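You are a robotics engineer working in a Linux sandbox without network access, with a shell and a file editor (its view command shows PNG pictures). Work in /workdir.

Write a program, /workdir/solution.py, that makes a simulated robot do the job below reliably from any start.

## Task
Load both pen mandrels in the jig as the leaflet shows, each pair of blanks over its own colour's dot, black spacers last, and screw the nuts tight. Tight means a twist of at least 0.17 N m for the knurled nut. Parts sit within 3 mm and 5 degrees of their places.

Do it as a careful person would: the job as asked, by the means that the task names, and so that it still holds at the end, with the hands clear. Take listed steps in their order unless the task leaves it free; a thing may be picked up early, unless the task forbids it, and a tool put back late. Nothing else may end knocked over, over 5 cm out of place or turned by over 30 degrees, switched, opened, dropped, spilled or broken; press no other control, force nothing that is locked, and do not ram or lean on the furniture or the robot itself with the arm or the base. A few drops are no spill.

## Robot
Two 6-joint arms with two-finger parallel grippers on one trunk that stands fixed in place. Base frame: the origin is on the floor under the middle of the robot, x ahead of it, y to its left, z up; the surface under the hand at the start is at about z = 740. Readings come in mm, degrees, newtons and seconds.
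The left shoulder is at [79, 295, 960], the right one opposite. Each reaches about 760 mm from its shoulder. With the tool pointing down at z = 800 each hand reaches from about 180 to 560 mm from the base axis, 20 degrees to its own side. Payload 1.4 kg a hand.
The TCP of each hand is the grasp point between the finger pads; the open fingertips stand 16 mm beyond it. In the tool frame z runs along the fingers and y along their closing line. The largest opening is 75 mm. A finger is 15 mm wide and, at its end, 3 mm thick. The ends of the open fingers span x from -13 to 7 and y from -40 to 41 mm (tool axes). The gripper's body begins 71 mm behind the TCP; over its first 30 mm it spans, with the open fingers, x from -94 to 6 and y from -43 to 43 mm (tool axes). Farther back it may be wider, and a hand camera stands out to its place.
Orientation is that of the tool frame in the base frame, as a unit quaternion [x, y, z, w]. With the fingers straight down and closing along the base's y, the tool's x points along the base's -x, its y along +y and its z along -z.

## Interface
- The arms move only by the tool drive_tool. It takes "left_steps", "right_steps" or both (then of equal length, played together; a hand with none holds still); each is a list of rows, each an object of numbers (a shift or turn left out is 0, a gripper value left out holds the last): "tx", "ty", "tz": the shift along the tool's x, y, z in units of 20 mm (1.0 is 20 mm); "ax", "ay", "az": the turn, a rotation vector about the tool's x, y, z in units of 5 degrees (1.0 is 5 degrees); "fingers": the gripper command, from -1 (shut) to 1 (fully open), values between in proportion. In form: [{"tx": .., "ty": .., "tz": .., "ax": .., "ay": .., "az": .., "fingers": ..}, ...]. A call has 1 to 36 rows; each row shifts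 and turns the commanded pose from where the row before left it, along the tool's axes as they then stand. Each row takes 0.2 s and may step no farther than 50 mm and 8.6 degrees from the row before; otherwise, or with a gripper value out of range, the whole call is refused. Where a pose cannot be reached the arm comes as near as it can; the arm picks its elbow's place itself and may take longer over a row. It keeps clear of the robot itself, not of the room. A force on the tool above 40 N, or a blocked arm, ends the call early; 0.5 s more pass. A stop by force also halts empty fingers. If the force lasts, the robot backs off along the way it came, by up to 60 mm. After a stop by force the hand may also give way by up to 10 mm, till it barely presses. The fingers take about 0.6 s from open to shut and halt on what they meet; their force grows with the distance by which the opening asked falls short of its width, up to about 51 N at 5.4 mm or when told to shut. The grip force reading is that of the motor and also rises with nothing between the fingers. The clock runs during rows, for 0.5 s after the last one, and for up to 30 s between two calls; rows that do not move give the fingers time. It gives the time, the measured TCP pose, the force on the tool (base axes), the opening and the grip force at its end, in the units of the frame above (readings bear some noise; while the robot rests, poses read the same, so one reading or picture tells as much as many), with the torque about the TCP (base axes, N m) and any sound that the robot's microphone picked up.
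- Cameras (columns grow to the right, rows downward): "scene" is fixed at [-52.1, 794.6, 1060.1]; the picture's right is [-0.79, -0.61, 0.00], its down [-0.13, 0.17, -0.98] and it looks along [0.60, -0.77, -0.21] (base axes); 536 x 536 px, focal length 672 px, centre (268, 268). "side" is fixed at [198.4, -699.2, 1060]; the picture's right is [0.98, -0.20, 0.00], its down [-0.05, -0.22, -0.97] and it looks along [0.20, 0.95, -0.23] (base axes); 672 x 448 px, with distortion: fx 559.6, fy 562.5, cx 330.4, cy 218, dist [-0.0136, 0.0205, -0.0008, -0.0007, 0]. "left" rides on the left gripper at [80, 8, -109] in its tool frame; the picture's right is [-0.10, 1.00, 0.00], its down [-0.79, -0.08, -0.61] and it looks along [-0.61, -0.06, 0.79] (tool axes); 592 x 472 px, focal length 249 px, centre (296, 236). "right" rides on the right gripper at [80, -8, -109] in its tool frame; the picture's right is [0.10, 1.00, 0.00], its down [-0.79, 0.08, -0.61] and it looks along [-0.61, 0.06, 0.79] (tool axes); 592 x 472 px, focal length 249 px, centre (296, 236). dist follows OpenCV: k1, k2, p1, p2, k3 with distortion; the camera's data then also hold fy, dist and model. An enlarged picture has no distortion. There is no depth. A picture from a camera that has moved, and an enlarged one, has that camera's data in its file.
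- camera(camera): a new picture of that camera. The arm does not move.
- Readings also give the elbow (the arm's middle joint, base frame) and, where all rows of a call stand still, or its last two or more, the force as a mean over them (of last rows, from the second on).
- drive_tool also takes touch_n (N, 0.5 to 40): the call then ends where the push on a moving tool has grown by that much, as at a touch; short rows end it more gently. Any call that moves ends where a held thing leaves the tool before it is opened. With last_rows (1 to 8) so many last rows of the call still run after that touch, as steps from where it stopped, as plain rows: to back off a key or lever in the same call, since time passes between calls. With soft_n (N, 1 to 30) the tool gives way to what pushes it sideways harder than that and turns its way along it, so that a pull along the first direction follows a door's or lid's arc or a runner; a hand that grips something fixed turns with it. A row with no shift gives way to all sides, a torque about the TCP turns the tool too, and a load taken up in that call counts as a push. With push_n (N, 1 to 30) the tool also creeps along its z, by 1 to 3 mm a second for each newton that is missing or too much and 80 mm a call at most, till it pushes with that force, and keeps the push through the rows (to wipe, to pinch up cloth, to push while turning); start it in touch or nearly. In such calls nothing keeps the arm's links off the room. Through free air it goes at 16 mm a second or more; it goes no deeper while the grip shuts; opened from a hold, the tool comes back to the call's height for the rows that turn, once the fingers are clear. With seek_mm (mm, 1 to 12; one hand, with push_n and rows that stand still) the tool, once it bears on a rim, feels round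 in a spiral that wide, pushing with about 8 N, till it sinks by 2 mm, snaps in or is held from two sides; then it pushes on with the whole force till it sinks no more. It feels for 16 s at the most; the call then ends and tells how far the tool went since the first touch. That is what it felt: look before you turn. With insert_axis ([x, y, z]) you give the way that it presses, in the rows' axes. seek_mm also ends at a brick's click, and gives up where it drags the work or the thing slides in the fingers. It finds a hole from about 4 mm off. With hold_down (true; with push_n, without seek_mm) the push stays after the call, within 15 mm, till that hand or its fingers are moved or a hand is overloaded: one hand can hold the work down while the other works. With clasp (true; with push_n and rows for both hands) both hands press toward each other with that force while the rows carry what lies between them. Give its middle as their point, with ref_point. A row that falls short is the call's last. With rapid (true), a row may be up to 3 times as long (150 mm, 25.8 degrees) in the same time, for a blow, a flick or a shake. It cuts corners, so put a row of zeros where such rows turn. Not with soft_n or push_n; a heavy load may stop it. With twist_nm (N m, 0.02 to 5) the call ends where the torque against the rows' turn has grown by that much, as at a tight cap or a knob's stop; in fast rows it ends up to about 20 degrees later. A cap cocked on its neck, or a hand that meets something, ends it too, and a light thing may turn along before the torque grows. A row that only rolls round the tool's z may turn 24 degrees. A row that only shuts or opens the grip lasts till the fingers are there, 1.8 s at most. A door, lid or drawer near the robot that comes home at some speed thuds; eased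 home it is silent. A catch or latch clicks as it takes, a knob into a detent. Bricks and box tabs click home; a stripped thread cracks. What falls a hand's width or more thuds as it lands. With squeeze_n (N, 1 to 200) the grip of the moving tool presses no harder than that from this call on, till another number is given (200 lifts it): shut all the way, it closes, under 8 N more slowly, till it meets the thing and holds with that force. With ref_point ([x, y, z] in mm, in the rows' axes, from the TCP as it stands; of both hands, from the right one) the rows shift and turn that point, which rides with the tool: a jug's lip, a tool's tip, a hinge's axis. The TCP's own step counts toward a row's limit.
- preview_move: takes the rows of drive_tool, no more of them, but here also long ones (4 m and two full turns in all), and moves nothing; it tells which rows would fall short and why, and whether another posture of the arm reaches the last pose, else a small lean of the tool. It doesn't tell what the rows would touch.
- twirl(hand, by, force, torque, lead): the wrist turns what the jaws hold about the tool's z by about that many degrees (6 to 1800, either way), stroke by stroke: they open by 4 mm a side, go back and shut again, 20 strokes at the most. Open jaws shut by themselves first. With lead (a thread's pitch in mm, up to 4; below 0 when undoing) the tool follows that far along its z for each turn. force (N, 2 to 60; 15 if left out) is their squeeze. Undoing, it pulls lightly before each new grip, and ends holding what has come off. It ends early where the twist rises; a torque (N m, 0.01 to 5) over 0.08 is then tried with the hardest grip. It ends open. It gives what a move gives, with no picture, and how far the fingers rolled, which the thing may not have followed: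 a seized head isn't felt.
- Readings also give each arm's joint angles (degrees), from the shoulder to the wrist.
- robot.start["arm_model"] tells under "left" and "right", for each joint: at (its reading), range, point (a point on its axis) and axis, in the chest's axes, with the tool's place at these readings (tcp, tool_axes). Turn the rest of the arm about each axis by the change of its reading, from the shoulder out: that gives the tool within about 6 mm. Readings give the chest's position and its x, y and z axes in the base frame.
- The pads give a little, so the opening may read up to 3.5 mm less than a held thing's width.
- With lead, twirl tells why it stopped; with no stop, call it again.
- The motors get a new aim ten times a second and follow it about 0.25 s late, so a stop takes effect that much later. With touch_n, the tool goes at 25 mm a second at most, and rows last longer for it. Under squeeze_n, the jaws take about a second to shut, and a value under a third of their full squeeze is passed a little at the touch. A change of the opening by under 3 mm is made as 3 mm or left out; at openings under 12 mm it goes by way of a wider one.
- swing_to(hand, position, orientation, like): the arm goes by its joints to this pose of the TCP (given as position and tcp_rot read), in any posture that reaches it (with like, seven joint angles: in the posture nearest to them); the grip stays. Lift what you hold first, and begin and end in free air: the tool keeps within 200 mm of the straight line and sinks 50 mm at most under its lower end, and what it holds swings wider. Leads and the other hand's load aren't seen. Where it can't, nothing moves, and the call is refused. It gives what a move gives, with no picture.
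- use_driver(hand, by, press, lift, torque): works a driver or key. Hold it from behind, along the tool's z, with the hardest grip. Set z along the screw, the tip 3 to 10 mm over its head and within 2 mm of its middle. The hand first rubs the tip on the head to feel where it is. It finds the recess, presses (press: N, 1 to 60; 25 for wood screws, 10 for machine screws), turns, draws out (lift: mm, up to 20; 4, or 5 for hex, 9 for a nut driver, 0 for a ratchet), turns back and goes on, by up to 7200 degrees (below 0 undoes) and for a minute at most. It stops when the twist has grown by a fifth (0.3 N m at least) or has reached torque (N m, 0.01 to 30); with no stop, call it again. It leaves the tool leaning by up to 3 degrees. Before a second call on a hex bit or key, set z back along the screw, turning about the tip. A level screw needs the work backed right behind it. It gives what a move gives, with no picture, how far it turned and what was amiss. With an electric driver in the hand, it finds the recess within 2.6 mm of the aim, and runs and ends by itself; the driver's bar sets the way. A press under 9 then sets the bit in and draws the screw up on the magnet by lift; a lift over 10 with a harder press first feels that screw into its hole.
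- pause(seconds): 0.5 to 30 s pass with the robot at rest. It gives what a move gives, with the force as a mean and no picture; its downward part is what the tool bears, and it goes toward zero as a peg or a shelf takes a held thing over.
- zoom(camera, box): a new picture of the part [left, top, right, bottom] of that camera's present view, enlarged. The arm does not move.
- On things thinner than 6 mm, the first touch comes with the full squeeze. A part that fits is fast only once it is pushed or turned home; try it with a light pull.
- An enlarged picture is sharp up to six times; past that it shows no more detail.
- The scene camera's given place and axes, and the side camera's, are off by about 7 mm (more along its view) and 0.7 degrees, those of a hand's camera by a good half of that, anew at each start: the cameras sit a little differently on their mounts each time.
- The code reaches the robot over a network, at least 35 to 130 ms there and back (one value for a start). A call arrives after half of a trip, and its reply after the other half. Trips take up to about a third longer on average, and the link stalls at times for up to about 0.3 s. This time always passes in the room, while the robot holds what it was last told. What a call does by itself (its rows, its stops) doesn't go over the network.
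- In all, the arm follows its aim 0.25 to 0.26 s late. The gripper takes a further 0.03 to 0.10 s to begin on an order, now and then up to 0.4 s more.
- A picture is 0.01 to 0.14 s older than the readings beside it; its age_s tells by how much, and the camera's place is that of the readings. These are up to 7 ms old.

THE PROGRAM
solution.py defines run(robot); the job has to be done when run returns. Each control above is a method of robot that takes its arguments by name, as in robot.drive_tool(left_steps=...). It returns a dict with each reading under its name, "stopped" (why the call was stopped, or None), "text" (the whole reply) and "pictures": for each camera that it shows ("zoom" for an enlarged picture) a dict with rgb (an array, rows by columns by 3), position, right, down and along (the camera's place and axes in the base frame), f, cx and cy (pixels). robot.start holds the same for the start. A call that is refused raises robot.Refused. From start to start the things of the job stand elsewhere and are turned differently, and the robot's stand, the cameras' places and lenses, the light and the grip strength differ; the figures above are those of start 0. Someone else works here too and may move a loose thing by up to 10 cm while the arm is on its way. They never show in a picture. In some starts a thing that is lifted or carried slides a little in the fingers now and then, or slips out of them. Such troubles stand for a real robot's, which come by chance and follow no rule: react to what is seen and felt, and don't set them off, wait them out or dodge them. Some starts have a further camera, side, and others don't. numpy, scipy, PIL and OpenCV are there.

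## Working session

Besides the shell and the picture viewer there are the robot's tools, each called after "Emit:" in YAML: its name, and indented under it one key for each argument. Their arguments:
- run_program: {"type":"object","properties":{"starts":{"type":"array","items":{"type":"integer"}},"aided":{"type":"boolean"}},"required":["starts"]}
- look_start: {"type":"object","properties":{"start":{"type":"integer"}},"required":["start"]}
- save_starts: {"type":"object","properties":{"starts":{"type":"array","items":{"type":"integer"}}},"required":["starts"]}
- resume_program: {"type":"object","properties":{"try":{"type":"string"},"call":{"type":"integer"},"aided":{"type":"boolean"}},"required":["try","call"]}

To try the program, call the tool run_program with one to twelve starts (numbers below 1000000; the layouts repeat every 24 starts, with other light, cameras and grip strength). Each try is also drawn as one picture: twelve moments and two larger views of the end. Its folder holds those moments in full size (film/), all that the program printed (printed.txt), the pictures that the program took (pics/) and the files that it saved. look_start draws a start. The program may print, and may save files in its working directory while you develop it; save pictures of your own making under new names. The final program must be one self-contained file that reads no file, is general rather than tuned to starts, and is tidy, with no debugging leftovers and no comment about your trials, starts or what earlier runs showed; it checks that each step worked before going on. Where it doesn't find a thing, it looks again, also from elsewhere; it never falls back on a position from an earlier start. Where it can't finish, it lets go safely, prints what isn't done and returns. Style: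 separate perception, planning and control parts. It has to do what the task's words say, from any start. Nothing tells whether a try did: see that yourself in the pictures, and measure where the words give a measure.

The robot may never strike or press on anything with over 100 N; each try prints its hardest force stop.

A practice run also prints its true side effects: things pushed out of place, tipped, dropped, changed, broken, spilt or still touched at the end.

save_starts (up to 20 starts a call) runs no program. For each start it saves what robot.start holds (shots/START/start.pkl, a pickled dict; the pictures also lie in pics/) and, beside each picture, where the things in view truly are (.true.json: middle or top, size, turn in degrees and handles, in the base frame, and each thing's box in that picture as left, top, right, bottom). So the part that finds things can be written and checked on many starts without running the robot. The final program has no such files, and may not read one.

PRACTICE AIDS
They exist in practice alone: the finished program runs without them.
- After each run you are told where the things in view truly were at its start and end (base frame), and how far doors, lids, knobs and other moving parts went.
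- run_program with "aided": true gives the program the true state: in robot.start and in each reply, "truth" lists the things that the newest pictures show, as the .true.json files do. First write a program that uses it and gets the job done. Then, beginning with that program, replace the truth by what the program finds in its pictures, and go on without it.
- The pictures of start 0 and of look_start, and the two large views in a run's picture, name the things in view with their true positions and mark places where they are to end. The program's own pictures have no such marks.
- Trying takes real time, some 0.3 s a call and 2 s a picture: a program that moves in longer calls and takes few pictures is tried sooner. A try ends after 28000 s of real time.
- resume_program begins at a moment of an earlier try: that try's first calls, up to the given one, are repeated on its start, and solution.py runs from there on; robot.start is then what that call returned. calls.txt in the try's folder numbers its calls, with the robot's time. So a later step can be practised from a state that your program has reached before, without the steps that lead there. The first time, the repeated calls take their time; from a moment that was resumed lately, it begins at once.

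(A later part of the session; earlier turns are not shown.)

```bash
cd /workdir; sed -n 1,420p src/d_planning.py
```

```text
# ======================================================================================
# Planning
# ======================================================================================

FAR = 60.0                                               # clearances count up to this


def finger_balls():
    """Balls (x, y, z, radius) that fill one finger; y counts from its inner face."""
    balls = []
    for z in (14, 10.5, 6, 0.5, -6, -14, -23, -33, -44, -56):
        radius = (3 + 0.3 * (16 - z)) / 2
        low, high = np.interp(z, [-56, -44, -23, 14], [-98, -84, -44, -6.5]) + 1.3 * radius, 6.5 - radius
        balls += [(x, radius, z, radius) for x in np.linspace(low, high, int((high - low) / radius / 1.6) + 2)]
    return np.array(balls)


FINGER_BALLS = finger_balls()
HAND_BALLS = np.array([(x, y, -75, 14) for x in (-83, -63, -44, -25, -5) for y in (-32, -11, 11, 32)]
                      + [(-80, 0, -96, 16)] + [(-43, 0, z, 31) for z in (-105, -130, -155, -178)]
                      + [(x, 0, -118, 9) for x in (0, 14, 28, 42, 56, 70)])
CAMERA_BALL = np.array([0, 0, -12, 19.0])                # in the camera's axes


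def prisms(body):
    """Rounded prisms (half x, half y, rounding, low, high) that bound a body."""
    if body.kind == "jig":
        return [(*JIG_HALF, 0, 0, JIG_HEIGHT), (*JIG_FOOT, 0, 0, FOOT_HEIGHT)]
    if body.kind == "rack":
        return [(*RACK_HALF, 0, 0, RACK_HEIGHT), (*RACK_FOOT, 0, 0, FOOT_HEIGHT)]
    if body.kind == "mandrel":
        return [(0, 0, SHANK_RADIUS, 0, SHANK), (0, 0, COLLAR_FLAT * 1.15, SHANK, COLLAR_TOP),
                (0, 0, ROD_RADIUS, COLLAR_TOP, MANDREL)]
    radius, height = PARTS[body.kind]
    return [(radius, radius, 0, 0, height) if body.kind in BLANKS else (0, 0, radius, 0, height)]


def block(low, high):
    """An upright box as a solid."""
    return pose_of(np.add(low, high) / 2, np.eye(3)), np.subtract(high, low) / 2, 0.0


def solids_of(body, slack=0.0):
    """A blank, which tips over easily, is given a berth; the jig and the rack may be given slack."""
    berth = 2.5 if body.kind in BLANKS else -slack * (body.kind in ("jig", "rack"))
    return [(pose_of(body.point([0, 0, (low + high) / 2]), body.axes), np.array([x, y, (high - low) / 2 + berth]),
             rounding + berth) for x, y, rounding, low, high in prisms(body)]


def column(place, radius, height=75.0):
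    return pose_of(place + height / 2 * UP, np.eye(3)), np.array([0, 0, height / 2]), radius


def balls_of(body):
    """Balls that cover a body, in the frame that it is posed in."""
    balls = []
    for x, y, rounding, low, high in prisms(body):
        radius = np.hypot(x, y) + rounding
        inset = min(radius, (high - low) / 2)
        for z in np.linspace(low + inset, high - inset, int((high - low) / (radius + 6)) + 1):
            balls.append((*body.point([0, 0, z]), radius))
    return np.array(balls)


def hulls_of(body):
    """Sets of points whose hulls cover a body."""
    hulls = []
    for x, y, rounding, low, high in prisms(body):
        corners = np.array(list(product({x, -x}, {y, -y}, (low - 0.5, high + 0.5))))
        hulls.append(body.point(np.vstack(corners[:, None] + arc(rounding + 1 + min(x, 10) / 4, 0, 12)[:, :3])))
    return hulls


def finger_hulls(pose, gap):
    """Sets of points whose hulls cover the ends of the fingers."""
    corners = np.array([(x, gap / 2 + y, z) for z, thick, low in ((18, 5, -9), (-14, 15, -36)) for x in (low, 9) for y in (-2, thick)])
    return [carried(pose, corners * [1, side, 1]) for side in (1, -1)]


def distances(points, solids):
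    """From each point to the nearest solid."""
    flat = points.reshape(-1, 3)
    nearest = np.full(len(flat), 2 * FAR)
    columns = np.ascontiguousarray(flat.T)
    for pose, half, rounding in solids:
        bounds = np.abs(pose[:3, :3]) @ (half + [rounding, rounding, 0]) + 1.5 * FAR
        near = np.flatnonzero((np.abs(columns - pose[:3, 3:]) < bounds[:, None]).all(0))
        x, y, z = np.abs(pose[:3, :3].T @ (columns[:, near] - pose[:3, 3:])) - half[:, None]
        side = np.hypot(np.maximum(x, 0), np.maximum(y, 0)) + np.minimum(np.maximum(x, y), 0) - rounding
        gap = np.hypot(np.maximum(side, 0), np.maximum(z, 0)) + np.minimum(np.maximum(side, z), 0)
        nearest[near] = np.minimum(nearest[near], gap)
    return nearest.reshape(points.shape[:-1])


class World:
    """What is known to be on the table."""
    STAND = [block((-200, -420, 770), (160, 420, 850))]
    UNSEEN = [block((AREA[0][0], -1000, TABLE), (1200, 1000, TABLE + RACK_SEAT + MANDREL + 5))]

    def __init__(self):
        self.bodies, self.jig, self.clutter = [], None, list(self.UNSEEN)
        self.stacks, self.spots, self.mishaps = [], None, []

    def solids(self, without=(), slack=0.0):
        return self.STAND + self.clutter + [solid for body in self.bodies if body not in without
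                                            for solid in solids_of(body, slack)]

    def screens(self):
        return [solid for body in self.fixtures for solid in solids_of(body)]

    def of_kind(self, *kinds):
        return [body for body in self.bodies if body.kind in kinds]

    @property
    def fixtures(self):
        return self.of_kind("jig", "rack")

    def loose(self, *kinds):
        """Those that are not yet in the jig."""
        return [body for body in self.of_kind(*kinds) if not any(body in stack.bodies for stack in self.stacks)]

    def missing(self):
        """The kinds of which the map holds too few."""
        return [kind for kind, count in COUNTS.items() if len(self.of_kind(kind)) < count]

    def misgivings(self, chain, poses):
        """What it costs to use tool poses like those at which a step has failed."""
        return sum(3.0 * (np.linalg.norm(difference(poses, pose) * TURN_WEIGHT, axis=-1) < 90)
                   for other, pose in self.mishaps if other is chain)

    def changed(self, without, added=()):
        other = copy(self)
        other.bodies = [body for body in self.bodies if body not in without] + list(added)
        return other

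    def mark_spots(self):
        """Places to put a part down at: those amid the things that stand on the table."""
        known = np.array([body.at[:2] for body in self.bodies], np.float32)
        grid = np.stack(np.meshgrid(*[np.arange(*ends, 20.0) for ends in AREA], TABLE), -1).reshape(-1, 3)
        hull = cv2.convexHull(known)
        self.spots = grid[[cv2.pointPolygonTest(hull, (x, y), True) > 5 for x, y, _ in grid]]


def arm_balls(chain, joints, gap, load=None):
    """Centres and radii of balls that cover forearm, hand and load."""
    links = chain.links(joints)
    tool = links[..., 5, :, :] @ chain.tool
    camera = [*carried(chain.mount(), CAMERA_BALL[None, :3])[0], CAMERA_BALL[3]]
    balls = np.vstack([FINGER_BALLS, FINGER_BALLS * [1, -1, 1, 1], HAND_BALLS, camera] + ([balls_of(load)] if load else []))
    sides = np.sign(balls[:, 1:2]) * (np.arange(len(balls)) < 2 * len(FINGER_BALLS))[:, None]
    centres = carried(tool, balls[:, :3]) + sides * (np.asarray(gap)[..., None] / 2 * tool[..., :3, 1])[..., None, :]
    elbow, wrist, knuckle, palm = np.moveaxis(chain.riding(links, chain.points)[..., 2:, :], -2, 0)
    limb = [wrist + share * (elbow - wrist) for share in (0, 0.17, 0.34, 0.5)] + [knuckle + (knuckle - palm) / 3]
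    return np.concatenate([centres, np.stack(limb, -2)], -2), np.r_[balls[:, 3], [48] * len(limb)]


def clearance(chain, joints, solids, gap, load=None, table=True):
    """How far the arm, with this opening and load, stays from the solids and from the table."""
    centres, radii = arm_balls(chain, joints, gap, load)
    room = distances(centres, solids) - radii
    above = centres[..., 2] - radii - TABLE
    above[..., :0 if table else 2 * len(FINGER_BALLS)] = FAR
    return np.minimum(np.minimum(room, above).min(-1), FAR)


# ---- Ways through free air -------------------------------------------------------------

LEVERS = np.array([9.0, 9.0, 7.0, 4.5, 3.5, 2.5])        # mm that a degree of each joint may move the hand


def span(a, b):
    return np.linalg.norm((a - b) * LEVERS, axis=-1)


def route(chain, start, goal, solids, gap, load=None, margin=22.0):
    """Joint poses from start to goal that keep the margin; near their ends, as much of it as can be gained."""
    ends = clearance(chain, np.array([start, goal]), solids, gap, load)
    places = chain.pose(np.array([start, goal]))[:, :3, 3]

    def free(joints):
        away = np.linalg.norm(chain.pose(joints)[:, None, :3, 3] - places, axis=-1)
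        return clearance(chain, joints, solids, gap, load) >= np.minimum(margin, (ends - 1.5 + gain * away).min(1))

    def passable(a, b):
        return free(np.linspace(a, b, int(span(a, b) / 14) + 3)[1:-1]).all()

    def shortened(way):
        last = next(k for k in range(len(way) - 1, 0, -1) if k == 1 or passable(way[0], way[k]))
        return [way[0]] + (shortened(way[last:]) if last < len(way) - 1 else [way[last]])

    random = np.random.default_rng(0)
    for gain, count in ((0.2, 300), (0.08, 300), (0.08, 900)):
        if passable(start, goal):
            return [start, goal]
        share = np.clip(random.uniform(-0.4, 1.4, (count, 1)), 0, 1)
        scatter = (random.normal(size=(count, 6)) - [0, 0.8, 0, 0, 0, 0]) * random.uniform(2, 28, (count, 1)) * [0.4, 1, 1, 0.4, 0.4, 0.3]
        scatter[:, 3] -= scatter[:, 1:3].sum(1) * random.uniform(0.5, 1, count)   # the hand keeps most of its lean
        nodes = np.clip(start + share * (goal - start) + scatter, *chain.limits.T)
        nodes = np.vstack([start, goal, nodes[free(nodes)]])
        tightness = clearance(chain, nodes, solids, gap, load).clip(10) ** -2.0
        costs, checked = (span(nodes[:, None], nodes) ** 2 + 60 ** 2) * (tightness + tightness[:, None]), set()
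        for _ in range(200):
            before = dijkstra(costs, indices=1, return_predecessors=True)[1]
            if before[0] < 0:
                break
            way = [0]
            while way[-1] != 1:
                way.append(before[way[-1]])
            barred = [pair for pair in zip(way, way[1:]) if pair not in checked and not passable(*nodes[list(pair)])]
            if not barred:
                return shortened(nodes[way])
            checked.update(zip(way, way[1:]))
            for a, b in barred:
                costs[a, b] = costs[b, a] = 0
    return None


def paced(way, step):
    """Joint poses along a way, at most step apart, easing in and out."""
    lengths = np.r_[0, np.cumsum([max(span(a, b), np.abs(a - b).sum() * step / 7.5) for a, b in zip(way, way[1:])])]
    marks = [0.0]
    while marks[-1] < lengths[-1] or len(marks) < 2:
        corner = np.abs(lengths - marks[-1]).min()
        marks.append(min(lengths[-1], marks[-1] + min(step, step / 3 + corner / 2)))
    return np.stack([np.interp(marks[1:], lengths, column) for column in np.transpose(way)], -1)


# ---- Places to look from ---------------------------------------------------------------

OVER_FLOOR = 6.0 * UP                                    # where a small part would show


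def perches_of(fixture):
    """Places over the top and the foot of the jig or the rack, where a dropped part may come to rest."""
    (x, y, _, _, top), (foot_x, foot_y, _, _, foot) = prisms(fixture)
    plate = [(u, v, top) for u, v in product(evenly(x - 8, 17), evenly(y - 8, 17))]
    ledge = [(u, v, foot) for u, v in product(evenly(foot_x - 7, 17), evenly(foot_y - 7, 17)) if abs(u) > x or abs(v) > y]
    return fixture.point(plate + ledge) + OVER_FLOOR


def in_sight(chain, joints, points, solids):
    """How well each pose's wide view would show each point, from 0 to 1."""
    cameras = chain.pose(joints) @ chain.mount()
    rays = points - cameras[:, None, :3, 3]
    local, length = rays @ cameras[:, :3, :3], np.linalg.norm(rays, axis=-1)
    across, down = np.moveaxis(local[..., :2] / np.maximum(local[..., 2:], 1), -1, 0)
    quality = ((np.abs(across) < 1.08) & (down > -0.86) & (down < -0.2)
               & (rays[..., 2] < -0.42 * length)) * np.clip((620 - length) / 200, 0, 1)
    rows, columns = np.nonzero(quality)
    toward = rays[rows, columns] / rays[rows, columns][:, 2:]
    for rise in (12, 32, 55):
        quality[rows, columns] *= distances(points[columns] + rise * toward, solids) > 4
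    return quality


def from_a_corner(chain, joints, body, solids):
    """How well each pose would show a body from all of its three axes at once."""
    eyes = (chain.pose(joints) @ chain.mount())[:, :3, 3]
    return in_sight(chain, joints, body.middle[None], solids)[:, 0] * np.abs(unit(body.local(eyes))).min(1)


def viewpoints(chain, world, count, lowest, tilts, random):
    """Random poses in free air, with the hand no lower than lowest and leaning within tilts."""
    azimuth, reach = random.uniform(-85, 85, count), random.uniform(230, 600, count)
    places = chain.points[0] * [1, 1, 0] + heading(azimuth) * reach[:, None]
    places[:, 2] = random.uniform(lowest, 1060, count)
    axes = tool_axes(azimuth + random.normal(0, 22, count), random.uniform(*tilts, count),
                     random.normal(0, 1, count) * random.choice([10, 50], count))
    joints, reached = chain.solve(pose_of(places, axes), rounds=10)
    joints = joints[reached & (places[:, 0] > AREA[0][0] + 10)]
    return joints[clearance(chain, joints, world.solids(), FULL_GAP) > 28]


# ---- Grips and transfers ---------------------------------------------------------------

AZIMUTHS = np.arange(0.0, 360.0, 10.0)
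STAND_OFF = 45.0                                         # from where the hand comes to a rod, and leaves it
EASY = 10.0                                              # transfers that cost less leave the hand ample room
ROD_PINCH, SHALLOW_PINCH = (-1, 0, 3), (-1.5, 0, 14)     # the shallow one is for parts that touch a wall
BRUSH = 6.0                                              # how far the fingers may be bent aside by the jig
JAW_ROOM = 6.0                                           # between each open finger and the thing


@dataclass(frozen=True)
class Grip:
    """The tool leans by tilt from a thing's axis; its point pinch lies on that axis at height."""
    tilt: float
    height: float
    pinch: tuple
    cost: float = 0.0
    lean: float = 0.0                                    # sideways; the closing fingers tip the thing by as much
    askew: float = 0.0                                   # from the faces of a blank
    spin: float = 0.0                                    # round the fingers

    def tool(self, azimuth):
        """The tool's pose in the thing's axes."""
        axes = yawed(azimuth + self.askew) @ turned([self.lean, 0, 0]) @ tool_axes(0, self.tilt, self.spin)
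        return pose_of(self.height * UP - axes @ self.pinch, axes)

    @property
    def endwise(self):
        return abs(self.spin) == 90

    def opening(self, body):
        """The gap with which the fingers come to a body."""
        return (body.height if self.endwise else width_of(body, self.askew)) + 2 * JAW_ROOM


def lying_grips(body):
    """The grips with which a thing that lies can be taken from above, to be stood up."""
    if body.kind == "mandrel":
        return [Grip(tilt, height, (-1, 0, 7), abs(tilt - 90) / 15 + abs(height - 200) / 15, spin=spin)
                for tilt, height, spin in product((55, 72, 90, 108, 125), (182, 196, 210), (0, 180))]
    if body.kind in BLANKS:
        return [Grip(tilt, 42, (0, 0, 10), (tilt - 58) / 4) for tilt in (58, 65, 72)]
    return [Grip(tilt, body.height / 2, (0, 0, 13), abs(tilt - 68) / 8 + abs(askew) / 6, askew=askew)
            for tilt, askew in product((60, 68, 76), (0, 15, -15))]


def shifting_grips(body):
    """The grips, across it or by its ends, with which a part that lies can be moved as it lies."""
    grip, grips = partial(Grip, height=body.height / 2, pinch=(1.5, 0, 10 if body.kind in BLANKS else 12)), []
    for side, lean in product((1, -1), (-25, -12, 0, 14, 28, 42)):
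        grips += [grip(90, cost=1 + abs(lean) / 20, askew=-side * lean, spin=side * 90)]
        grips += [grip(90 + side * lean, cost=abs(lean) / 20 + abs(askew) / 6, askew=askew, spin=90 - side * 90)
                  for askew in ((0,) if body.kind in BLANKS else (0, 18, -18))]
    return grips + [replace(each, pinch=SHALLOW_PINCH, cost=each.cost + 4) for each in grips if 42 in (abs(each.askew), abs(each.tilt - 90))]


def steepest(body):
    """How far the tool can lean while it stands a part on the table."""
    return 57 if body.kind in BLANKS else 47


def grips_for(body):
    """The grips with which a thing can be fitted."""
    if body.lying:
        return lying_grips(body)
    if body.kind == "mandrel":
        return [Grip(tilt, height, ROD_PINCH, abs(tilt - 62) / 10 + (height - 105) / 40)
                for tilt in (57, 62, 68, 75) for height in (105, 135)]
    if body.kind in BLANKS:
        return [Grip(tilt, height, (0, 0, 7), abs(tilt - 48) / 8 + (height - 30) / 10)
                for tilt, height in ((30, 30), (37, 30), (43, 30), (48, 30), (52, 38), (43, 38), (57, 42))]
    return [Grip(tilt, 8.2 + 1.5 * (body.kind == "spacer"), (1.5, 0, 12), abs(tilt - 45) / 8) for tilt in (25, 32, 39, 45, 49)]


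def relay_grips(body):
    """The grips with which a part can be moved to a better place."""
    if body.lying:
        return shifting_grips(body)
    tilts = (4, 15, 25, 32, 39, 45)
    if body.kind in BLANKS:
        return [Grip(tilt, 38, (0, 0, 7), abs(lean) / 3 + 3 * (askew != 0), lean, askew) for tilt in tilts
                for lean, askew in ((0, 0), (10, 0), (-10, 0), (0, 22), (0, 45), (0, -22))]
    usual = [Grip(tilt, min(body.height - 3.3, height) + tilt / 90 + abs(lean) / 9, (1.5, 0, 12),
                  abs(lean) / 5 + (height - 8) / 4, lean)
             for tilt in tilts for lean in (0, 10, -10, 20, -20) for height in (8, 14)[:1 + (body.kind == "spacer")]]
    return (usual + [Grip(tilt, 8.2, SHALLOW_PINCH, 4) for tilt in (43, 48)]
            + [Grip(tilt, 8.2, (1.5, 0, 12), tilt / 15) for tilt in (56, 64) if body.at[2] > TABLE + 40])


WRENCH_GRIPS = [Grip(tilt, 5.5, (-2, 0, 5), abs(tilt - 45) / 10) for tilt in (39, 45, 52, 60)]


def width_of(body, askew=0.0):
    """How far a body keeps the fingers apart."""
    across = np.abs(heading(askew * (body.kind in BLANKS))).sum()
    return 2 * across * (ROD_RADIUS if body.kind == "mandrel" else PARTS[body.kind][0])


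def forward(poses):
    """The level direction in which the fingers point."""
    return unit(np.cross(poses[..., :3, 1], UP))


def slack_of(chain, joints):
    return np.minimum(joints - chain.limits[:, 0], chain.limits[:, 1] - joints).min(-1)


def stance_costs(chain, poses, stages, solids, gaps):
    """What it costs to work at each tool pose, by way of stages (back, up, least room); inf if barred."""
    costs, rows = np.zeros(poses.shape[:-2]), np.ones(poses.shape[:-2], bool)
    joints, gaps, elbow = chain.guess(poses), np.broadcast_to(gaps, costs.shape), 180.0
    for back, up, least in stages:
        joints[rows], reached = chain.solve(shifted(poses[rows], up * UP - back * forward(poses[rows])), joints[rows], 10)
        rows[rows], elbow = reached, np.minimum(elbow, joints[..., 2])
        if not rows.any():
            break
        room = clearance(chain, joints[rows], solids, gaps[rows], table=False)
        slack = slack_of(chain, joints[rows])
        costs[rows] += 6 / np.clip(room - least + 1, 0.1, 14) + 3 / (np.minimum(slack, 15) + 1)
        rows[rows] = (room > least) & (slack > 1)
        if not rows.any():
            break
    stretch = np.maximum(level_distance(poses[..., :3, 3], chain.points[0]) - 500, 0) / 90
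    costs += (np.abs(joints[..., 4] - 90) / 45) ** 2 + stretch ** 2 + np.clip((62 - elbow) / 10, 0, 2.5) ** 2
    return np.where(rows, costs, np.inf)


def hidden_share(chain, poses, body, solids):
    """How much of a part the solids hide from the camera at each tool pose."""
    eyes = (poses @ chain.mount())[..., None, :3, 3]
    radius, *ends = (PARTS[body.kind][0], 1, body.height) if body.kind in PARTS else (ROD_RADIUS, 175, 205)
    marks = body.point(np.vstack([arc(radius, z, 4)[:, :3] for z in np.linspace(*ends, 3)]))
    shares = np.linspace(0.05, 0.85, 18)[:, None, None, None, None]
    return (distances(marks + shares * (eyes - marks), solids) < 2).any(0).mean(-1)


def hover_height(body, grip):
    """How far above its grip the hand first stops."""
    return 30 if body.lying else body.height - grip.height + 22


def pick_costs(chain, world, body, grips):
    """Costs of taking a body up, or of putting it down, by grip and azimuth."""
    cornered = body.kind in PARTS and (body.lying or distances(body.at[None], world.screens())[0] < 12)
    solids, costs = world.solids([body], BRUSH * cornered), np.full((len(grips), len(AZIMUTHS)), np.inf)
    columns = AZIMUTHS == 90 if body.lying else AZIMUTHS % (90 if body.kind in BLANKS else 10) == 0
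```

```bash
cd /workdir; sed -n 420,740p src/d_planning.py
```

```text
    columns = AZIMUTHS == 90 if body.lying else AZIMUTHS % (90 if body.kind in BLANKS else 10) == 0
    poses = body.pose @ np.array([grip.tool(AZIMUTHS[columns]) for grip in grips])
    if body.kind == "mandrel" and not body.lying:
        stages, hidden = ((0, 0, 8), (STAND_OFF, 0, 8), (0, RACK_HEIGHT, 8)), 0.0
    else:
        high = np.array([hover_height(body, grip) for grip in grips])
        stages = ((0, 0, 2.5), (0, high.max() / 2, 2.5), (0, high.max(), 5))
        hidden = hidden_share(chain, shifted(poses, high[:, None, None] * UP), body, solids)
        hidden = np.where(hidden > 0.3, np.inf, 10 * hidden) + 2 * hidden_share(chain, poses, body, solids)
    gaps = np.c_[[grip.opening(body) for grip in grips]]
    costs[:, columns] = stance_costs(chain, poses, stages, solids, gaps) + hidden + world.misgivings(chain, poses)
    if body.kind == "mandrel" and body.lying:
        ways = np.array([raised(chain, pose, body, grip.height) for pose, grip in zip(poses[:, 0], grips)])
        costs[:, columns] += stance_costs(chain, ways, ((0, 0, 5),), solids, gaps).mean(1, keepdims=True) / 2
    return costs + np.c_[[grip.cost for grip in grips]]


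def standing_cost(arms, world, part):
    """What it costs to take a part that lies, so that it can be stood up."""
    return min(99, *(pick_costs(arm.chain, world, part, lying_grips(part)).min() for arm in arms))


def handier(arms, world, body):
    """A part that lies is the same from both ends; this gives it the way round that suits the hands."""
    ways_round = [body, body.flipped()] if body.lying and body.kind in PARTS else []
    return min(ways_round, key=partial(standing_cost, arms, world), default=body)


def clockwise_runs(costs):
    """For how many azimuths in a row, clockwise from each, the costs stay low."""
    return np.cumprod([np.roll(costs < 9, k, -1) for k in range(16)], 0).sum(0)


def fit_costs(chain, world, body, grips, stack):
    """Costs of fitting a body at its place in the jig, by grip and by azimuth from the jig's x."""
    poses = pose_of(stack.entry(body), world.jig.axes) @ np.array([grip.tool(AZIMUTHS) for grip in grips])
    depth = min(stack.entry(body)[2] - stack.seat(body)[2], 80)
    solids = world.solids((body, *stack.bodies))
    stages = ((0, 32, 10), (0, 0, 10), (0, -depth / 2, 8), (0, -depth, 6), (STAND_OFF, -depth, 8))
    costs = stance_costs(chain, poses, stages, solids, width_of(body) + 2 * JAW_ROOM) + world.misgivings(chain, poses)
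    if body.kind in BLANKS:
        costs += 6 * (AZIMUTHS % 90 > 0) + np.abs(wrap(AZIMUTHS, 90)) / 10
    if body.kind == "nut":                               # its first turn should be a long one
        steps = clockwise_runs(costs)
        costs = np.where(steps > 4, costs / 2 + (16 - steps) / 3, np.inf)
    return costs


def outlooks(arm, world, tool, place):
    """Poses to both sides of this one from which the camera shows a place past what the hand holds."""
    ahead, found = forward(tool), []
    aside, back = np.array(list(product((45, 35, 25), range(70, 131, 10)))).T
    for left in (np.cross(UP, ahead), np.cross(ahead, UP)):
        poses = shifted(tool, np.outer(aside, left) - np.outer(back, ahead))
        cameras = poses @ arm.chain.mount()
        _, down, along = np.einsum("ni,nij->jn", place - cameras[:, :3, 3], cameras[:, :3, :3])
        joints, reached = arm.chain.solve(poses)
        room = clearance(arm.chain, joints, world.solids(), arm.gap, arm.load)
        usable = reached & (room > 10) & (down > -0.8 * along)
        if usable.any():
            found.append(poses[usable][(np.minimum(room, 17) + aside / 4 - back / 20)[usable].argmax()])
    return sorted(found, key=lambda pose: level_distance(pose[:3, 3], arm.pose[:3, 3]))


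def free_depth(arm, pose, most, world):
    """How far the hand can sink from a pose, with a rod between its fingers."""
    depths = np.arange(most, 0, -2.0)[::-1]
    joints, reached = arm.chain.solve(shifted(pose, -np.outer(depths, UP)), arm.joints)
    free = reached & (clearance(arm.chain, joints, world.solids(), arm.gap + 8) > 3.5)
    return depths[np.cumprod(free) > 0].max(initial=0.0)


def free_turn(arm, pose, centre, solids):
    """How far the hand can swing from a pose, clockwise round the upright through centre."""
    angles = -np.arange(3.0, 160, 3)
    joints, reached = arm.chain.solve(swung(pose, centre, angles))
    free = (reached & (slack_of(arm.chain, joints) > 2) & (np.abs(joints[:, 4] - 90) < 60)
            & (clearance(arm.chain, joints, solids, 50) > 8))
    return angles[np.cumprod(free) > 0].min(initial=0.0)


def best_wrench(arms, world, stack):
    """The arm, grip and azimuth from which a nut on its rod can be turned farthest at a stroke."""
    nut, options = stack.bodies[-1], []
    poses = pose_of(nut.at, np.eye(3)) @ np.array([grip.tool(AZIMUTHS) for grip in WRENCH_GRIPS])
    for arm in arms:
        costs = stance_costs(arm.chain, poses, ((0, 0, 8), (0, -8, 8), (STAND_OFF, 0, 8)), world.solids(stack.bodies), 50)
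        costs = costs / 3 - clockwise_runs(costs) + np.c_[[grip.cost for grip in WRENCH_GRIPS]]
        grip, azimuth = np.unravel_index(costs.argmin(), costs.shape)
        options.append((costs.min(), arm, WRENCH_GRIPS[grip], AZIMUTHS[azimuth]))
    return min(options, key=lambda option: option[0])[1:]


class Stack:
    """One socket of the jig and what stands in it, from the mandrel up."""

    def __init__(self, jig, side):
        self.colour, self.bodies = jig.colours[side > 0], []
        self.socket, self.tight = jig.point([0, side * SOCKET_OFFSET, JIG_HEIGHT]), False

    @property
    def needs(self):
        """The kind of thing that comes next; None when all are on."""
        kind = (*ORDER, None)[len(self.bodies)]
        return self.colour if kind == "blank" else kind

    @property
    def filled(self):
        """How high up the mandrel its parts reach."""
        return FIRST_SEAT + sum(part.height for part in self.bodies[1:])

    def shift(self, change):
        for body in self.bodies:
            body.at = body.at + change

    def entry(self, body):
        """Where the body's lower face meets the socket or the rod."""
        return self.bodies[0].top if self.bodies and body.kind != "mandrel" else self.socket

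    def seat(self, body):
        if body.kind == "mandrel":
            return self.socket - (SHANK + SOCKET_DEPTH) * UP
        return self.bodies[0].point(self.filled * UP)


@dataclass(eq=False)
class Transfer:
    """One arm takes a body with a grip and brings it to a stack, to a spot on the table, or only upright."""
    arm: object
    body: Body
    grip: Grip
    taking: float                                        # azimuths, in the body's and in the goal's axes
    leaving: float
    goal: object
    cost: float


def best_transfer(arm, body, grips, taking, leaving, goal):
    """The cheapest pairing of the costs of taking a body and of leaving it."""
    costs = taking[:, :, None] + leaving[:, None, :]
    if body.kind == "mandrel":                           # its hexagon has to meet the socket's
        costs = costs + np.where((AZIMUTHS[:, None] - AZIMUTHS - HEX_TURN) % 60 == 0, 0, np.inf)
    grip, first, second = np.unravel_index(costs.argmin(), costs.shape)
    return Transfer(arm, body, grips[grip], AZIMUTHS[first], AZIMUTHS[second], goal, costs.min())


def cheapest(transfers):
    return min((each for each in transfers if each and each.cost < np.inf), key=lambda each: each.cost, default=None)


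def direct_transfer(arms, world, bodies, stack):
    """The best way to bring one of the bodies to the stack in one go; None if there is none."""
    options = []
    for arm, body in product(arms, bodies):
        if body.lying:
            continue
        grips = grips_for(body)
        taking = pick_costs(arm.chain, world, body, grips)
        if np.isfinite(taking).any():
            options.append(best_transfer(arm, body, grips, taking, fit_costs(arm.chain, world, body, grips, stack), stack))
    return cheapest(options)


def raising(arms, world, mandrel):
    """The best way to take up a mandrel that lies; None if there is none."""
    grips = lying_grips(mandrel)
    return cheapest(best_transfer(arm, mandrel, grips, pick_costs(arm.chain, world, mandrel, grips),
                                  np.zeros((len(grips), len(AZIMUTHS))), None) for arm in arms)


def within_reach(arms, world, body, most=np.inf):
    """Whether a hand can take a part up at less than this cost."""
    return any(pick_costs(arm.chain, world, body, grips).min() < most
               for grips in (grips_for(body), relay_grips(body))[:1 + (body.kind in PARTS)] for arm in arms)


def placings(world, body, spot, upright):
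    """Ways to put a part down on a spot."""
    if upright:
        return [replace(body, at=spot, axes=yawed(world.jig.yaw + yaw)) for yaw in (0, 30, -30)[:1 + 2 * (body.kind in BLANKS)]]
    return [body.moved(spot + PARTS[body.kind][0] * UP - body.middle, yaw * UP) for yaw in (0, 50, -50, 100, -100, 150, -150)]


def relay(arms, world, body, suits, upright=True):
    """A way to move a part to a free spot, where suits(world, part) holds; None if there is none."""
    grips, ways = lying_grips(body) if body.lying and upright else relay_grips(body), []
    for arm in arms:
        taking = pick_costs(arm.chain, world, body, grips)
        best = [k for k in np.argsort(taking.min(1))[:6] if taking[k].min() < np.inf]
        leaving = [replace(grips[k], lean=0, tilt=min(grips[k].tilt, steepest(body))) if upright else grips[k] for k in best]
        ways += [(arm, [grips[k] for k in best], leaving, taking[best])] * bool(best)
    room = distances(world.spots + 8 * UP, world.solids([body]))
    order = np.argsort(level_distance(world.spots, world.jig.point([-140, 0, 0])) / 8 - np.minimum(room, 70))
    found = []
    for spot in world.spots[order][room[order] > 30][:80 * bool(ways)]:
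        if any(level_distance(spot, option.goal.middle) < 35 for option in found):
            continue
        for moved in placings(world, body, spot, upright):
            after = world.changed([body], [moved])
            option = cheapest(best_transfer(arm, body, grips, taking, pick_costs(arm.chain, after, moved, leaving), moved)
                              for arm, grips, leaving, taking in ways)
            if option and suits(after, moved):
                found.append(option)
                break
        if len(found) > 2:
            break
    return cheapest(found)


def blockers_of(arms, world, body):
    """The fewest neighbours that keep the hands from a part; none if moving them would not help."""
    blockers = sorted((other for other in world.loose(*PARTS) if other is not body and level_distance(other.at, body.at) < 190),
                      key=lambda other: -level_distance(other.at, body.at))
    if within_reach(arms, world, body) or not within_reach(arms, world.changed(blockers), body):
        return []
    for other in list(blockers):
        if within_reach(arms, world.changed([each for each in blockers if each is not other]), body):
            blockers.remove(other)
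    return blockers


def clear_way(arms, world, body, depth=1):
    """A way to move one of the neighbours that keep the hands from a part."""
    blockers = blockers_of(arms, world, body)
    option = cheapest(relay(arms, world, other, lambda after, _: within_reach(arms, after.changed(blockers), body))
                      for other in blockers)
    return option or cheapest(clear_way(arms, world, other, depth - 1) for other in blockers if depth)


def suiting(arms, stacks, most):
    """A test of whether a part can be taken to one of the stacks at less than this cost."""
    def suits(world, part):
        direct = cheapest(direct_transfer(arms, world, [part], stack) for stack in stacks)
        return direct is not None and direct.cost < most
    return suits


def bring_out(arms, world, bodies, stacks):
    """A step toward having one of these parts where it can be taken to one of the stacks."""
    for most in (EASY, np.inf):
        option = cheapest(relay(arms, world, body, suiting(arms, stacks, most)) for body in bodies)
        if option:
            return option
    return (cheapest(relay(arms, world, body, lambda after, part: standing_cost(arms, after, part) < 6, upright=False)
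                     for body in bodies if body.lying) or cheapest(clear_way(arms, world, body) for body in bodies))


def raised(chain, pose, mandrel, height):
    """Poses by which a hand that holds a lying mandrel at this height draws it up till it hangs."""
    ways = -np.outer(np.linspace(0, height, 9), mandrel.axes[:, 2])
    level = ways[np.abs(level_distance(pose[:3, 3] + ways, chain.points[0]) - 370).argmin()]
    angles = np.radians(np.arange(15.0, 91, 15))[:, None]
    return shifted(pose, (1 - np.cos(angles)) * level + np.sin(angles) * height * UP)


def hanging_pose(arm, pose):
    """The steep pose of the tool at this place from which its camera best sees a hanging mandrel."""
    poses = pose_of(pose[:3, 3], tool_axes(bearing(forward(pose)), np.array([28.0, 18, 8, 0])))
    joints, reached = arm.chain.solve(poses, arm.joints)
    return poses[np.argmax(reached & (slack_of(arm.chain, joints) > 3))]


def hole_under(world, place):
    """Where a mandrel stands that has slid into a hole right under this place; None if there is no hole."""
    rack = world.of_kind("rack")[0]
    floors = ([rack.point([side * RACK_PITCH / 2, 0, RACK_SEAT]) for side in (1, -1)]
              + [stack.socket - SHANK * UP for stack in world.stacks])
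    return next((floor for floor in floors if level_distance(floor, place) < 12), None)


def parking_pose(arm, world):
    """The pose of the held mandrel on the nearest free spot from which it can be taken again."""
    spots = world.spots[distances(world.spots + 8 * UP, world.solids()) > 25]
    to_tool, options = np.linalg.inv(arm.load.pose), []
    for spot in sorted(spots, key=lambda spot: level_distance(spot, arm.held.at)):
        azimuths = bearing(spot - arm.chain.points[0]) + np.array([0.0, 25, -25]) - bearing(forward(to_tool))
        poses = pose_of(spot, yawed(azimuths))
        stages = ((0, 0, 10), (0, JIG_HEIGHT + 14, 10), (STAND_OFF, 0, 10))
        costs = stance_costs(arm.chain, poses @ to_tool, stages, world.solids(), FULL_GAP / 2)
        if costs.min() < np.inf and within_reach([arm], world, arm.load.posed(poses[costs.argmin()]), 7):
            room = distances(spot[None] + 8 * UP, world.solids())[0]
            options.append((costs.min() + level_distance(spot, arm.held.at) / 40 - min(room, 60) / 10, poses[costs.argmin()]))
        if len(options) > 7:
            break
    return min(options, key=lambda option: option[0], default=(0, None))[1]


def shut_in(arms, world):
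    """The parts that the hands could hardly get at with the mandrels in the jig, and the stacks as they then are."""
    later = world.changed(world.loose("mandrel", *PARTS))
    stacks = [copy(stack) for stack in world.stacks]
    for stack in stacks:
        mandrel = Body("mandrel", np.zeros(3))
        stack.bodies = [replace(mandrel, at=stack.seat(mandrel))]
        later.clutter = later.clutter + [column(stack.socket, 18, MANDREL - SHANK)]
    return [part for part in world.loose(*PARTS) if not within_reach(arms, later, part, 8)], stacks


def next_transfer(arms, world):
    """What to move next, going through the leaflet's steps on both mandrels in turn."""
    level = min(len(stack.bodies) for stack in world.stacks)
    stacks = [stack for stack in world.stacks if len(stack.bodies) == level]
    urgent, later = [part for part in world.loose(*PARTS) if part.at[2] > TABLE + 40], stacks
    if not any(stack.bodies for stack in world.stacks):
        urgent, later = shut_in(arms, world)
    for part in urgent:                                  # they would only get harder to reach
        early = bring_out(arms, world, [part], later)
        if early:
            return early
    option = (cheapest(raising(arms, world, mandrel) for mandrel in world.loose("mandrel") if mandrel.lying)
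              or cheapest(direct_transfer(arms, world, world.loose(stack.needs), stack) for stack in stacks))
    if option is None and level == 0:
        return cheapest(clear_way(arms, world, mandrel) for mandrel in world.loose("mandrel"))
    if option is None:
        return cheapest(bring_out(arms, world, world.loose(stack.needs), [stack]) for stack in stacks)
    if level > 0 and option.cost > EASY + 1:
        detour = relay(arms, world, option.body, suiting(arms, [option.goal], EASY))
        return detour if detour and detour.cost + 3 < option.cost else option
    return option
```

```bash
cd /workdir; cat src/a_base.py src/f_survey.py
```

```text
"""Load two pen mandrels in their jig and screw the nuts tight.

Lengths are in mm and angles in degrees, in the robot's base frame.  The file has four parts:
perception, the arms' calibration, planning and control, followed by the job itself.
"""
from contextlib import suppress
from copy import copy
from dataclasses import dataclass, field, replace
from functools import cached_property, partial
from itertools import combinations, product, starmap

import cv2
import numpy as np
from scipy.sparse.csgraph import dijkstra
from scipy.spatial.transform import Rotation

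# ======================================================================================
# Dimensions of the kit and of the hand
# ======================================================================================

TABLE = 740.0
AREA = ((190.0, 760.0), (-680.0, 680.0))                         # the table within the arms' reach
UP = np.array([0.0, 0.0, 1.0])

PARTS = {"steel": (6.5, 11.0), "brass": (8.0, 12.0), "spacer": (7.5, 16.0), "nut": (12.5, 11.0),
         "yellow": (9.5, 50.0), "purple": (9.5, 50.0)}           # half width and height
BLANKS = ("yellow", "purple")
COUNTS = {"mandrel": 2, "steel": 4, "brass": 2, "spacer": 2, "nut": 2, "yellow": 2, "purple": 2}
ORDER = ("mandrel", "steel", "blank", "brass", "blank", "steel", "spacer", "nut")
WEIGHTS = {"steel": 0.08, "brass": 0.16, "spacer": 0.1, "nut": 0.4, "yellow": 0.2, "purple": 0.2, "mandrel": 2.0}
CHAMFERS = {"steel": 0.45, "brass": 0.5, "spacer": 0.5, "nut": 0.9}
BLANK_CHAMFERS = (1.1, 0.6)                              # along it, and round its ends
BORE, BORE_MOUTH = 3.3, 4.15

JIG_HEIGHT, JIG_HALF, JIG_FOOT = 67.0, (33.0, 85.0), (47.0, 99.0)
SOCKET_OFFSET, SOCKET_MOUTH, DOT_OFFSET, DOT_RADIUS = 55.0, 13.3, 23.5, 6.5
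RACK_HEIGHT, RACK_HALF, RACK_FOOT, RACK_PITCH = 56.0, (56.0, 23.0), (80.0, 36.0), 68.0
FOOT_HEIGHT, RACK_SEAT = 8.0, 11.0
SOCKET_DEPTH, HEX_TURN = 10.0, 0.0

MANDREL, SHANK, COLLAR_TOP, FIRST_SEAT = 240.0, 46.0, 72.0, 73.5   # measured from its lower end
THREAD, PITCH, NUT_START = 16.0, 1.0, 228.5
ROD_RADIUS, COLLAR_FLAT, SHANK_RADIUS, SHANK_END = 3.1, 11.0, 8.75, 7.7

HEIGHTS = {"jig": JIG_HEIGHT, "rack": RACK_HEIGHT, "socket": 0.0, "mandrel": MANDREL,
           **{kind: height for kind, (_, height) in PARTS.items()}}

FULL_GAP = 75.0


class Trouble(Exception):
    """A step did not work."""


class Unseen(Trouble):
    """A look did not show what it should."""


class Slid(Unseen):
    """A mandrel has slid through the fingers."""


class Barred(Trouble):
    """An arm finds no way to a pose."""


class Stopped(Trouble):
    """The robot ended a move early."""


class Retry(Trouble):
    """A step did not work, but the map is still right."""


class Hopeless(Exception):
    """The job can't be finished."""


# ======================================================================================
# Geometry
# ======================================================================================

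def unit(v):
    return v / (np.linalg.norm(v, axis=-1, keepdims=True) + 1e-12)


def turned(vector):
    """Matrices of rotation vectors that are given in degrees."""
    vector = np.asarray(vector, float)
    flat = Rotation.from_rotvec(np.radians(vector.reshape(-1, 3))).as_matrix()
    return flat.reshape(vector.shape + (3,))


def turn_of(matrix):
    """Rotation vectors, in degrees, of matrices."""
    flat = Rotation.from_matrix(matrix.reshape(-1, 3, 3)).as_rotvec(degrees=True)
    return flat.reshape(matrix.shape[:-1])


def yawed(angle):
    return turned(np.multiply.outer(angle, UP))


def heading(angle):
    return yawed(angle)[..., 0]


def bearing(v):
    return np.degrees(np.arctan2(v[..., 1], v[..., 0]))


def wrap(angle, period=360.0):
    return (angle + period / 2) % period - period / 2


def evenly(limit, step):
    """Values from -limit to limit, about step apart, with zero among them."""
    count = int(limit / step + 0.5)
    return np.arange(-count, count + 1) * limit / max(count, 1)


def feeling_round(radius):
    """Level offsets to try in turn: none at first, then round a circle."""
    return [np.zeros(3), *(radius * heading(np.array([180.0, 0, 90, 270, 135, 315, 45, 225])))]


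def level_distance(a, b):
    return np.linalg.norm((np.asarray(a) - b)[..., :2], axis=-1)


def tool_axes(azimuth, tilt, spin=0.0):
    """The tool leaning by tilt from straight down toward azimuth, then rolled by spin."""
    return (yawed(azimuth) @ turned(np.multiply.outer(180.0 - np.asarray(tilt), [0, 1, 0]))
            @ yawed(spin))


def pose_of(place, axes):
    """Homogeneous matrices of places and axes."""
    place, axes = np.asarray(place, float), np.asarray(axes, float)
    pose = np.zeros(np.broadcast_shapes(place.shape[:-1], axes.shape[:-2]) + (4, 4))
    pose[..., :3, :3], pose[..., :3, 3], pose[..., 3, 3] = axes, place, 1.0
    return pose


def shifted(pose, shift):
    return pose_of(pose[..., :3, 3] + shift, pose[..., :3, :3])


def swung(pose, centre, angles):
    """A pose turned about the upright through centre, rising and sinking as on the thread."""
    return pose_of(centre + np.multiply.outer(angles, UP) * PITCH / 360, yawed(angles)) @ shifted(pose, -centre)


def carried(pose, points):
    """Points given in a pose's own axes, in the frame of that pose."""
    return points @ np.swapaxes(pose[..., :3, :3], -1, -2) + pose[..., None, :3, 3]


def difference(goal, pose):
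    """The shift and the turn that take pose to goal."""
    turn = turn_of(goal[..., :3, :3] @ np.swapaxes(pose[..., :3, :3], -1, -2))
    return np.concatenate([goal[..., :3, 3] - pose[..., :3, 3], turn], -1)


@dataclass(eq=False)
class Body:
    """A rigid thing; `at` is the middle of its lower face."""
    kind: str
    at: np.ndarray
    axes: np.ndarray = field(default_factory=lambda: np.eye(3))
    score: float = 0.0
    colours: tuple = ()
    feature: object = None                               # the piece of it that is looked for, if not all
    pivot: float = None                                  # the height of that piece

    def point(self, local):
        return self.at + np.asarray(local, float) @ self.axes.T

    def local(self, point):
        return (point - self.at) @ self.axes

    @property
    def yaw(self):
        return bearing(self.axes[:, 0])

    @property
    def lying(self):
        return abs(self.axes[2, 2]) < 0.5

    @property
    def height(self):
        return HEIGHTS[self.kind]

    @property
    def middle(self):
        return self.point([0, 0, self.height / 2 if self.pivot is None else self.pivot])

    @property
    def top(self):
        return self.point([0, 0, self.height])

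    @property
    def pose(self):
        return pose_of(self.at, self.axes)

    def moved(self, shift, turn=(0, 0, 0)):
        """A copy that is shifted, and turned about its middle."""
        turn = turned(turn)
        return replace(self, at=self.middle + shift + turn @ (self.at - self.middle), axes=turn @ self.axes)

    def flipped(self):
        """A copy of a lying body that is turned end for end."""
        return self.moved(0.0, 180 * UP)

    def posed(self, pose):
        return replace(self, at=pose[:3, 3].copy(), axes=pose[:3, :3].copy())

class Survey:
    """Looks over the table with both hands, calibrates the arms and maps what it finds."""

    def __init__(self, arms, world):
        self.arms, self.world = arms, world
        self.shots, self.fingertips = [], {}
        self.random = np.random.default_rng(0)
        cells = np.stack(np.meshgrid(*[np.arange(*ends, 30) for ends in AREA], TABLE), -1).reshape(-1, 3) + OVER_FLOOR
        self.cells = cells[np.min([level_distance(cells, arm.chain.points[0]) for arm in arms], 0) < 700]
        self.unseen = np.ones(len(self.cells))

    def take_turn(self, arm):
        for other in self.arms:
            if other is not arm:
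                other.park()

    def shoot(self, arm):
        view = arm.wide_view()
        sightings = [(part.kind, view.project(part.middle), part.score, part.yaw) for part in find_parts(view, 0.52)]
        view.forget()
        self.unseen *= 1 - 0.75 * in_sight(arm.chain, arm.joints[None], self.cells, self.world.screens())[0]
        return Shot(arm.chain, arm.joints, arm.play, view, sightings)

    def learn(self, arm):
        """Take a shot and let it correct the calibration."""
        known = [part for part, _ in gather(self.shots, 16)]
        self.shots.append(self.shoot(arm))
        align(self.shots[-1], known)
        self.calibrate(22)

    def calibrate(self, tolerance):
        return adjust([arm.chain for arm in self.arms], self.shots, gather(self.shots, tolerance), self.fingertips)

    def interest(self, places):
        """What a look at each cell is worth: most where it is unseen and near to these places."""
        nearest = level_distance(self.cells[:, None], places).min(1)
        return self.unseen * (0.15 + np.exp(-(nearest / 170) ** 2))

    def go_to_best(self, arm, poses, merit):
        for index in np.argsort(-merit)[:8]:
            way = route(arm.chain, arm.joints, poses[index], self.world.solids(), arm.gap, arm.load)
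            with suppress(Stopped):
                if way:
                    return arm.follow(way[1:], rest=4)
        raise Trouble(f"the {arm.side} arm finds no place to look from")

    def high_poses(self, arm):
        """Poses to look down from, and how well each shows each cell."""
        self.take_turn(arm)
        poses = viewpoints(arm.chain, self.world, 900, TABLE + 295, (8, 38), self.random)
        return poses, in_sight(arm.chain, poses, self.cells, self.world.screens())

    def explore(self, arm, looks):
        """Look from above at the parts of the table that have been seen least."""
        poses, sight = self.high_poses(arm)
        for _ in range(looks):
            marks = np.array([part.middle for part, _ in gather(self.shots, 16)]).reshape(-1, 3)
            overlap = np.minimum(in_sight(arm.chain, poses, marks, self.world.screens()).sum(1), 4) + 0.5
            self.go_to_best(arm, poses, sight @ self.interest(marks if len(marks) else [[400.0, 0, TABLE]]) * overlap)
            self.learn(arm)

    def refine(self, arm, looks):
        """Look at the parts from postures like those of the work, each unlike those before."""
        self.take_turn(arm)
        poses = viewpoints(arm.chain, self.world, 900, TABLE + 130, (20, 48), self.random)
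        marks = np.array([part.middle for part, members in gather(self.shots, 12) if len(members) > 1])
        sight = np.minimum(in_sight(arm.chain, poses, marks, self.world.screens()).sum(1), 7)
        for _ in range(looks):
            before = np.array([shot.joints for shot in self.shots if shot.chain is arm.chain])
            self.go_to_best(arm, poses, sight * np.linalg.norm(poses[:, None] - before, axis=-1).min(1) ** 0.7)
            self.learn(arm)

    def see_fingertips(self, arm):
        views = [shot.view for shot in self.shots if shot.chain is arm.chain]
        own = copy(views[0])
        own.pose = arm.chain.mount()
        self.fingertips[arm.chain] = find_fingertips(views, own.project(FINGERTIP * [[1, -1, 1], [1, 1, 1]]))

    def map_fixtures(self):
        views = [shot.view for shot in self.shots]
        jig, rack = find_jig(views), find_mandrels(views)
        if jig and rack:
            self.world.jig, self.world.bodies = jig, [jig, *rack]
        return bool(jig and rack)

    def map_parts(self):
        """Put the best-seen parts of each kind on the map; tells whether all are there."""
        self.world.bodies = [body for body in self.world.bodies if body not in self.world.loose(*PARTS)]
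        views = [shot.view for shot in self.shots]
        for part, members in sorted(gather(self.shots, 10), key=lambda group: -group[0].score):
            if (len(self.world.of_kind(part.kind)) < COUNTS[part.kind] and len(members) > 1
                    and all(level_distance(part.at, other.at) > 12 for other in self.world.bodies)):
                self.world.bodies.append(confirm(part, views, [3, 3, 0, 0, 0, 10 * (part.kind in BLANKS)], (3, 2, 2)))
        return not self.world.missing()

    def map_clutter(self):
        solids = [solid for body in self.world.bodies for solid in solids_of(body)]
        circles = find_clutter([shot.view for shot in self.shots], lambda cells: distances(cells + UP, solids) < 25)
        self.world.clutter = [column(place, radius + 20) for place, radius in circles]

    def run(self):
        for arm in self.arms:
            arm.rise()
        for attempt in range(4):
            for arm in self.arms:
                self.explore(arm, 3 if attempt else 5)
            self.calibrate(14)
            if self.map_fixtures():
                break
        else:
            raise Trouble("the jig and the mandrels were not found")
        self.map_parts()
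        self.map_clutter()
        for arm in self.arms[::-1]:
            self.refine(arm, 5)
            self.see_fingertips(arm)
        for attempts_left in (2, 1, 0):
            self.calibrate(10)
            self.map_fixtures()
            if self.map_parts() or not attempts_left:
                break
            for arm in self.arms:
                self.explore(arm, 2)
        self.map_clutter()
        self.world.mark_spots()
        self.cells = np.vstack([self.cells, *map(perches_of, self.world.fixtures)])
        self.world.stacks = [Stack(self.world.jig, side) for side in (1, -1)]

    # ---- Things that have gone astray

    def masked(self, arm, view, bodies):
        for hull in finger_hulls(arm.pose, arm.gap) + [hull for body in bodies for hull in hulls_of(body)]:
            view.hide(hull)
        return view

    def is_new(self, place, least, without=()):
        """Whether a place is this far from all that the map holds."""
        return AREA[0][0] - 30 < place[0] < AREA[0][1] and distances(place[None], self.world.solids(without))[0] > least

    def strays(self, arm, shot, lost):
        """The missing things that close views show where a shot has something that is not on the map."""
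        view, tried, finds = self.masked(arm, shot.view, self.world.bodies), [], []
        patches = sorted(find_patches(view), key=lambda patch: level_distance(view.at_height(patch[0], TABLE), lost))
        for pixel, kinds in [(pixel, (kind,)) for kind, pixel, *_ in shot.sightings] + patches:
            place = view.at_height(pixel, TABLE + 8)
            kinds = [kind for kind in self.world.missing() if kind in kinds]
            new = self.is_new(place, 5) or "mandrel" in kinds and self.is_new(view.at_height(pixel, TABLE + SHANK + 13), 5)
            if (kinds and new and len(tried) < 7 and level_distance(place, view.eye) < 520
                    and all(level_distance(place, other) > 10 for other in tried)):
                tried.append(place)
                close = self.masked(arm, arm.close_view(place[None], 75 if "mandrel" in kinds else 35), self.world.bodies)
                finds += sorted(find for kind in kinds
                                for find in identify(seen_toward(kind, close, close.project(place)), close))[-1:]
        return [find for find in finds if self.is_new(find.body.middle, 3)]

    def perched(self, arm):
        """The missing parts that close views surely show on the jig or on the rack."""
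        finds = []
        for fixture, kind in product(self.world.fixtures, set(self.world.missing()) & set(PARTS)):
            places = perches_of(fixture)
            places = places[in_sight(arm.chain, arm.joints[None], places, self.world.screens())[0] > 0.7] - OVER_FLOOR
            if len(places) > 5:
                close = self.masked(arm, arm.close_view(places, 20), self.world.of_kind(*PARTS))
                finds += sorted(identify([body.moved(place) for place in places for body in resting_poses(kind)], close))[-1:]
        return [find for find in finds if find.sure]

    def review(self, lost):
        """Find what the map lacks, beginning round the place where it was lost; two looks have to agree."""
        self.unseen, earlier, latest = np.ones(len(self.cells)), [], []
        for turn, arm in enumerate(sorted(self.arms, key=lambda arm: level_distance(arm.chain.points[0], lost)) * 4):
            poses, sight = self.high_poses(arm)
            for look in range(4):
                merit = sight @ self.interest([lost]) + sum(
                    300 * from_a_corner(arm.chain, poses, find.body, self.world.screens()) for find in latest)
                self.go_to_best(arm, poses, merit * (span(poses, arm.joints) > 150))
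                earlier, latest = earlier + latest, self.strays(arm, self.shoot(arm), lost)
                latest += self.perched(arm) if turn or look > 1 else []
                for body in filter(None, starmap(agreed, product(latest, earlier))):
                    if body.kind in self.world.missing() and self.is_new(body.middle, 1, self.world.fixtures):
                        self.world.bodies.append(handier(self.arms, self.world, body))
                if not self.world.missing():
                    return
        raise Hopeless(f"a thing is not found again ({', '.join(self.world.missing())})")
```

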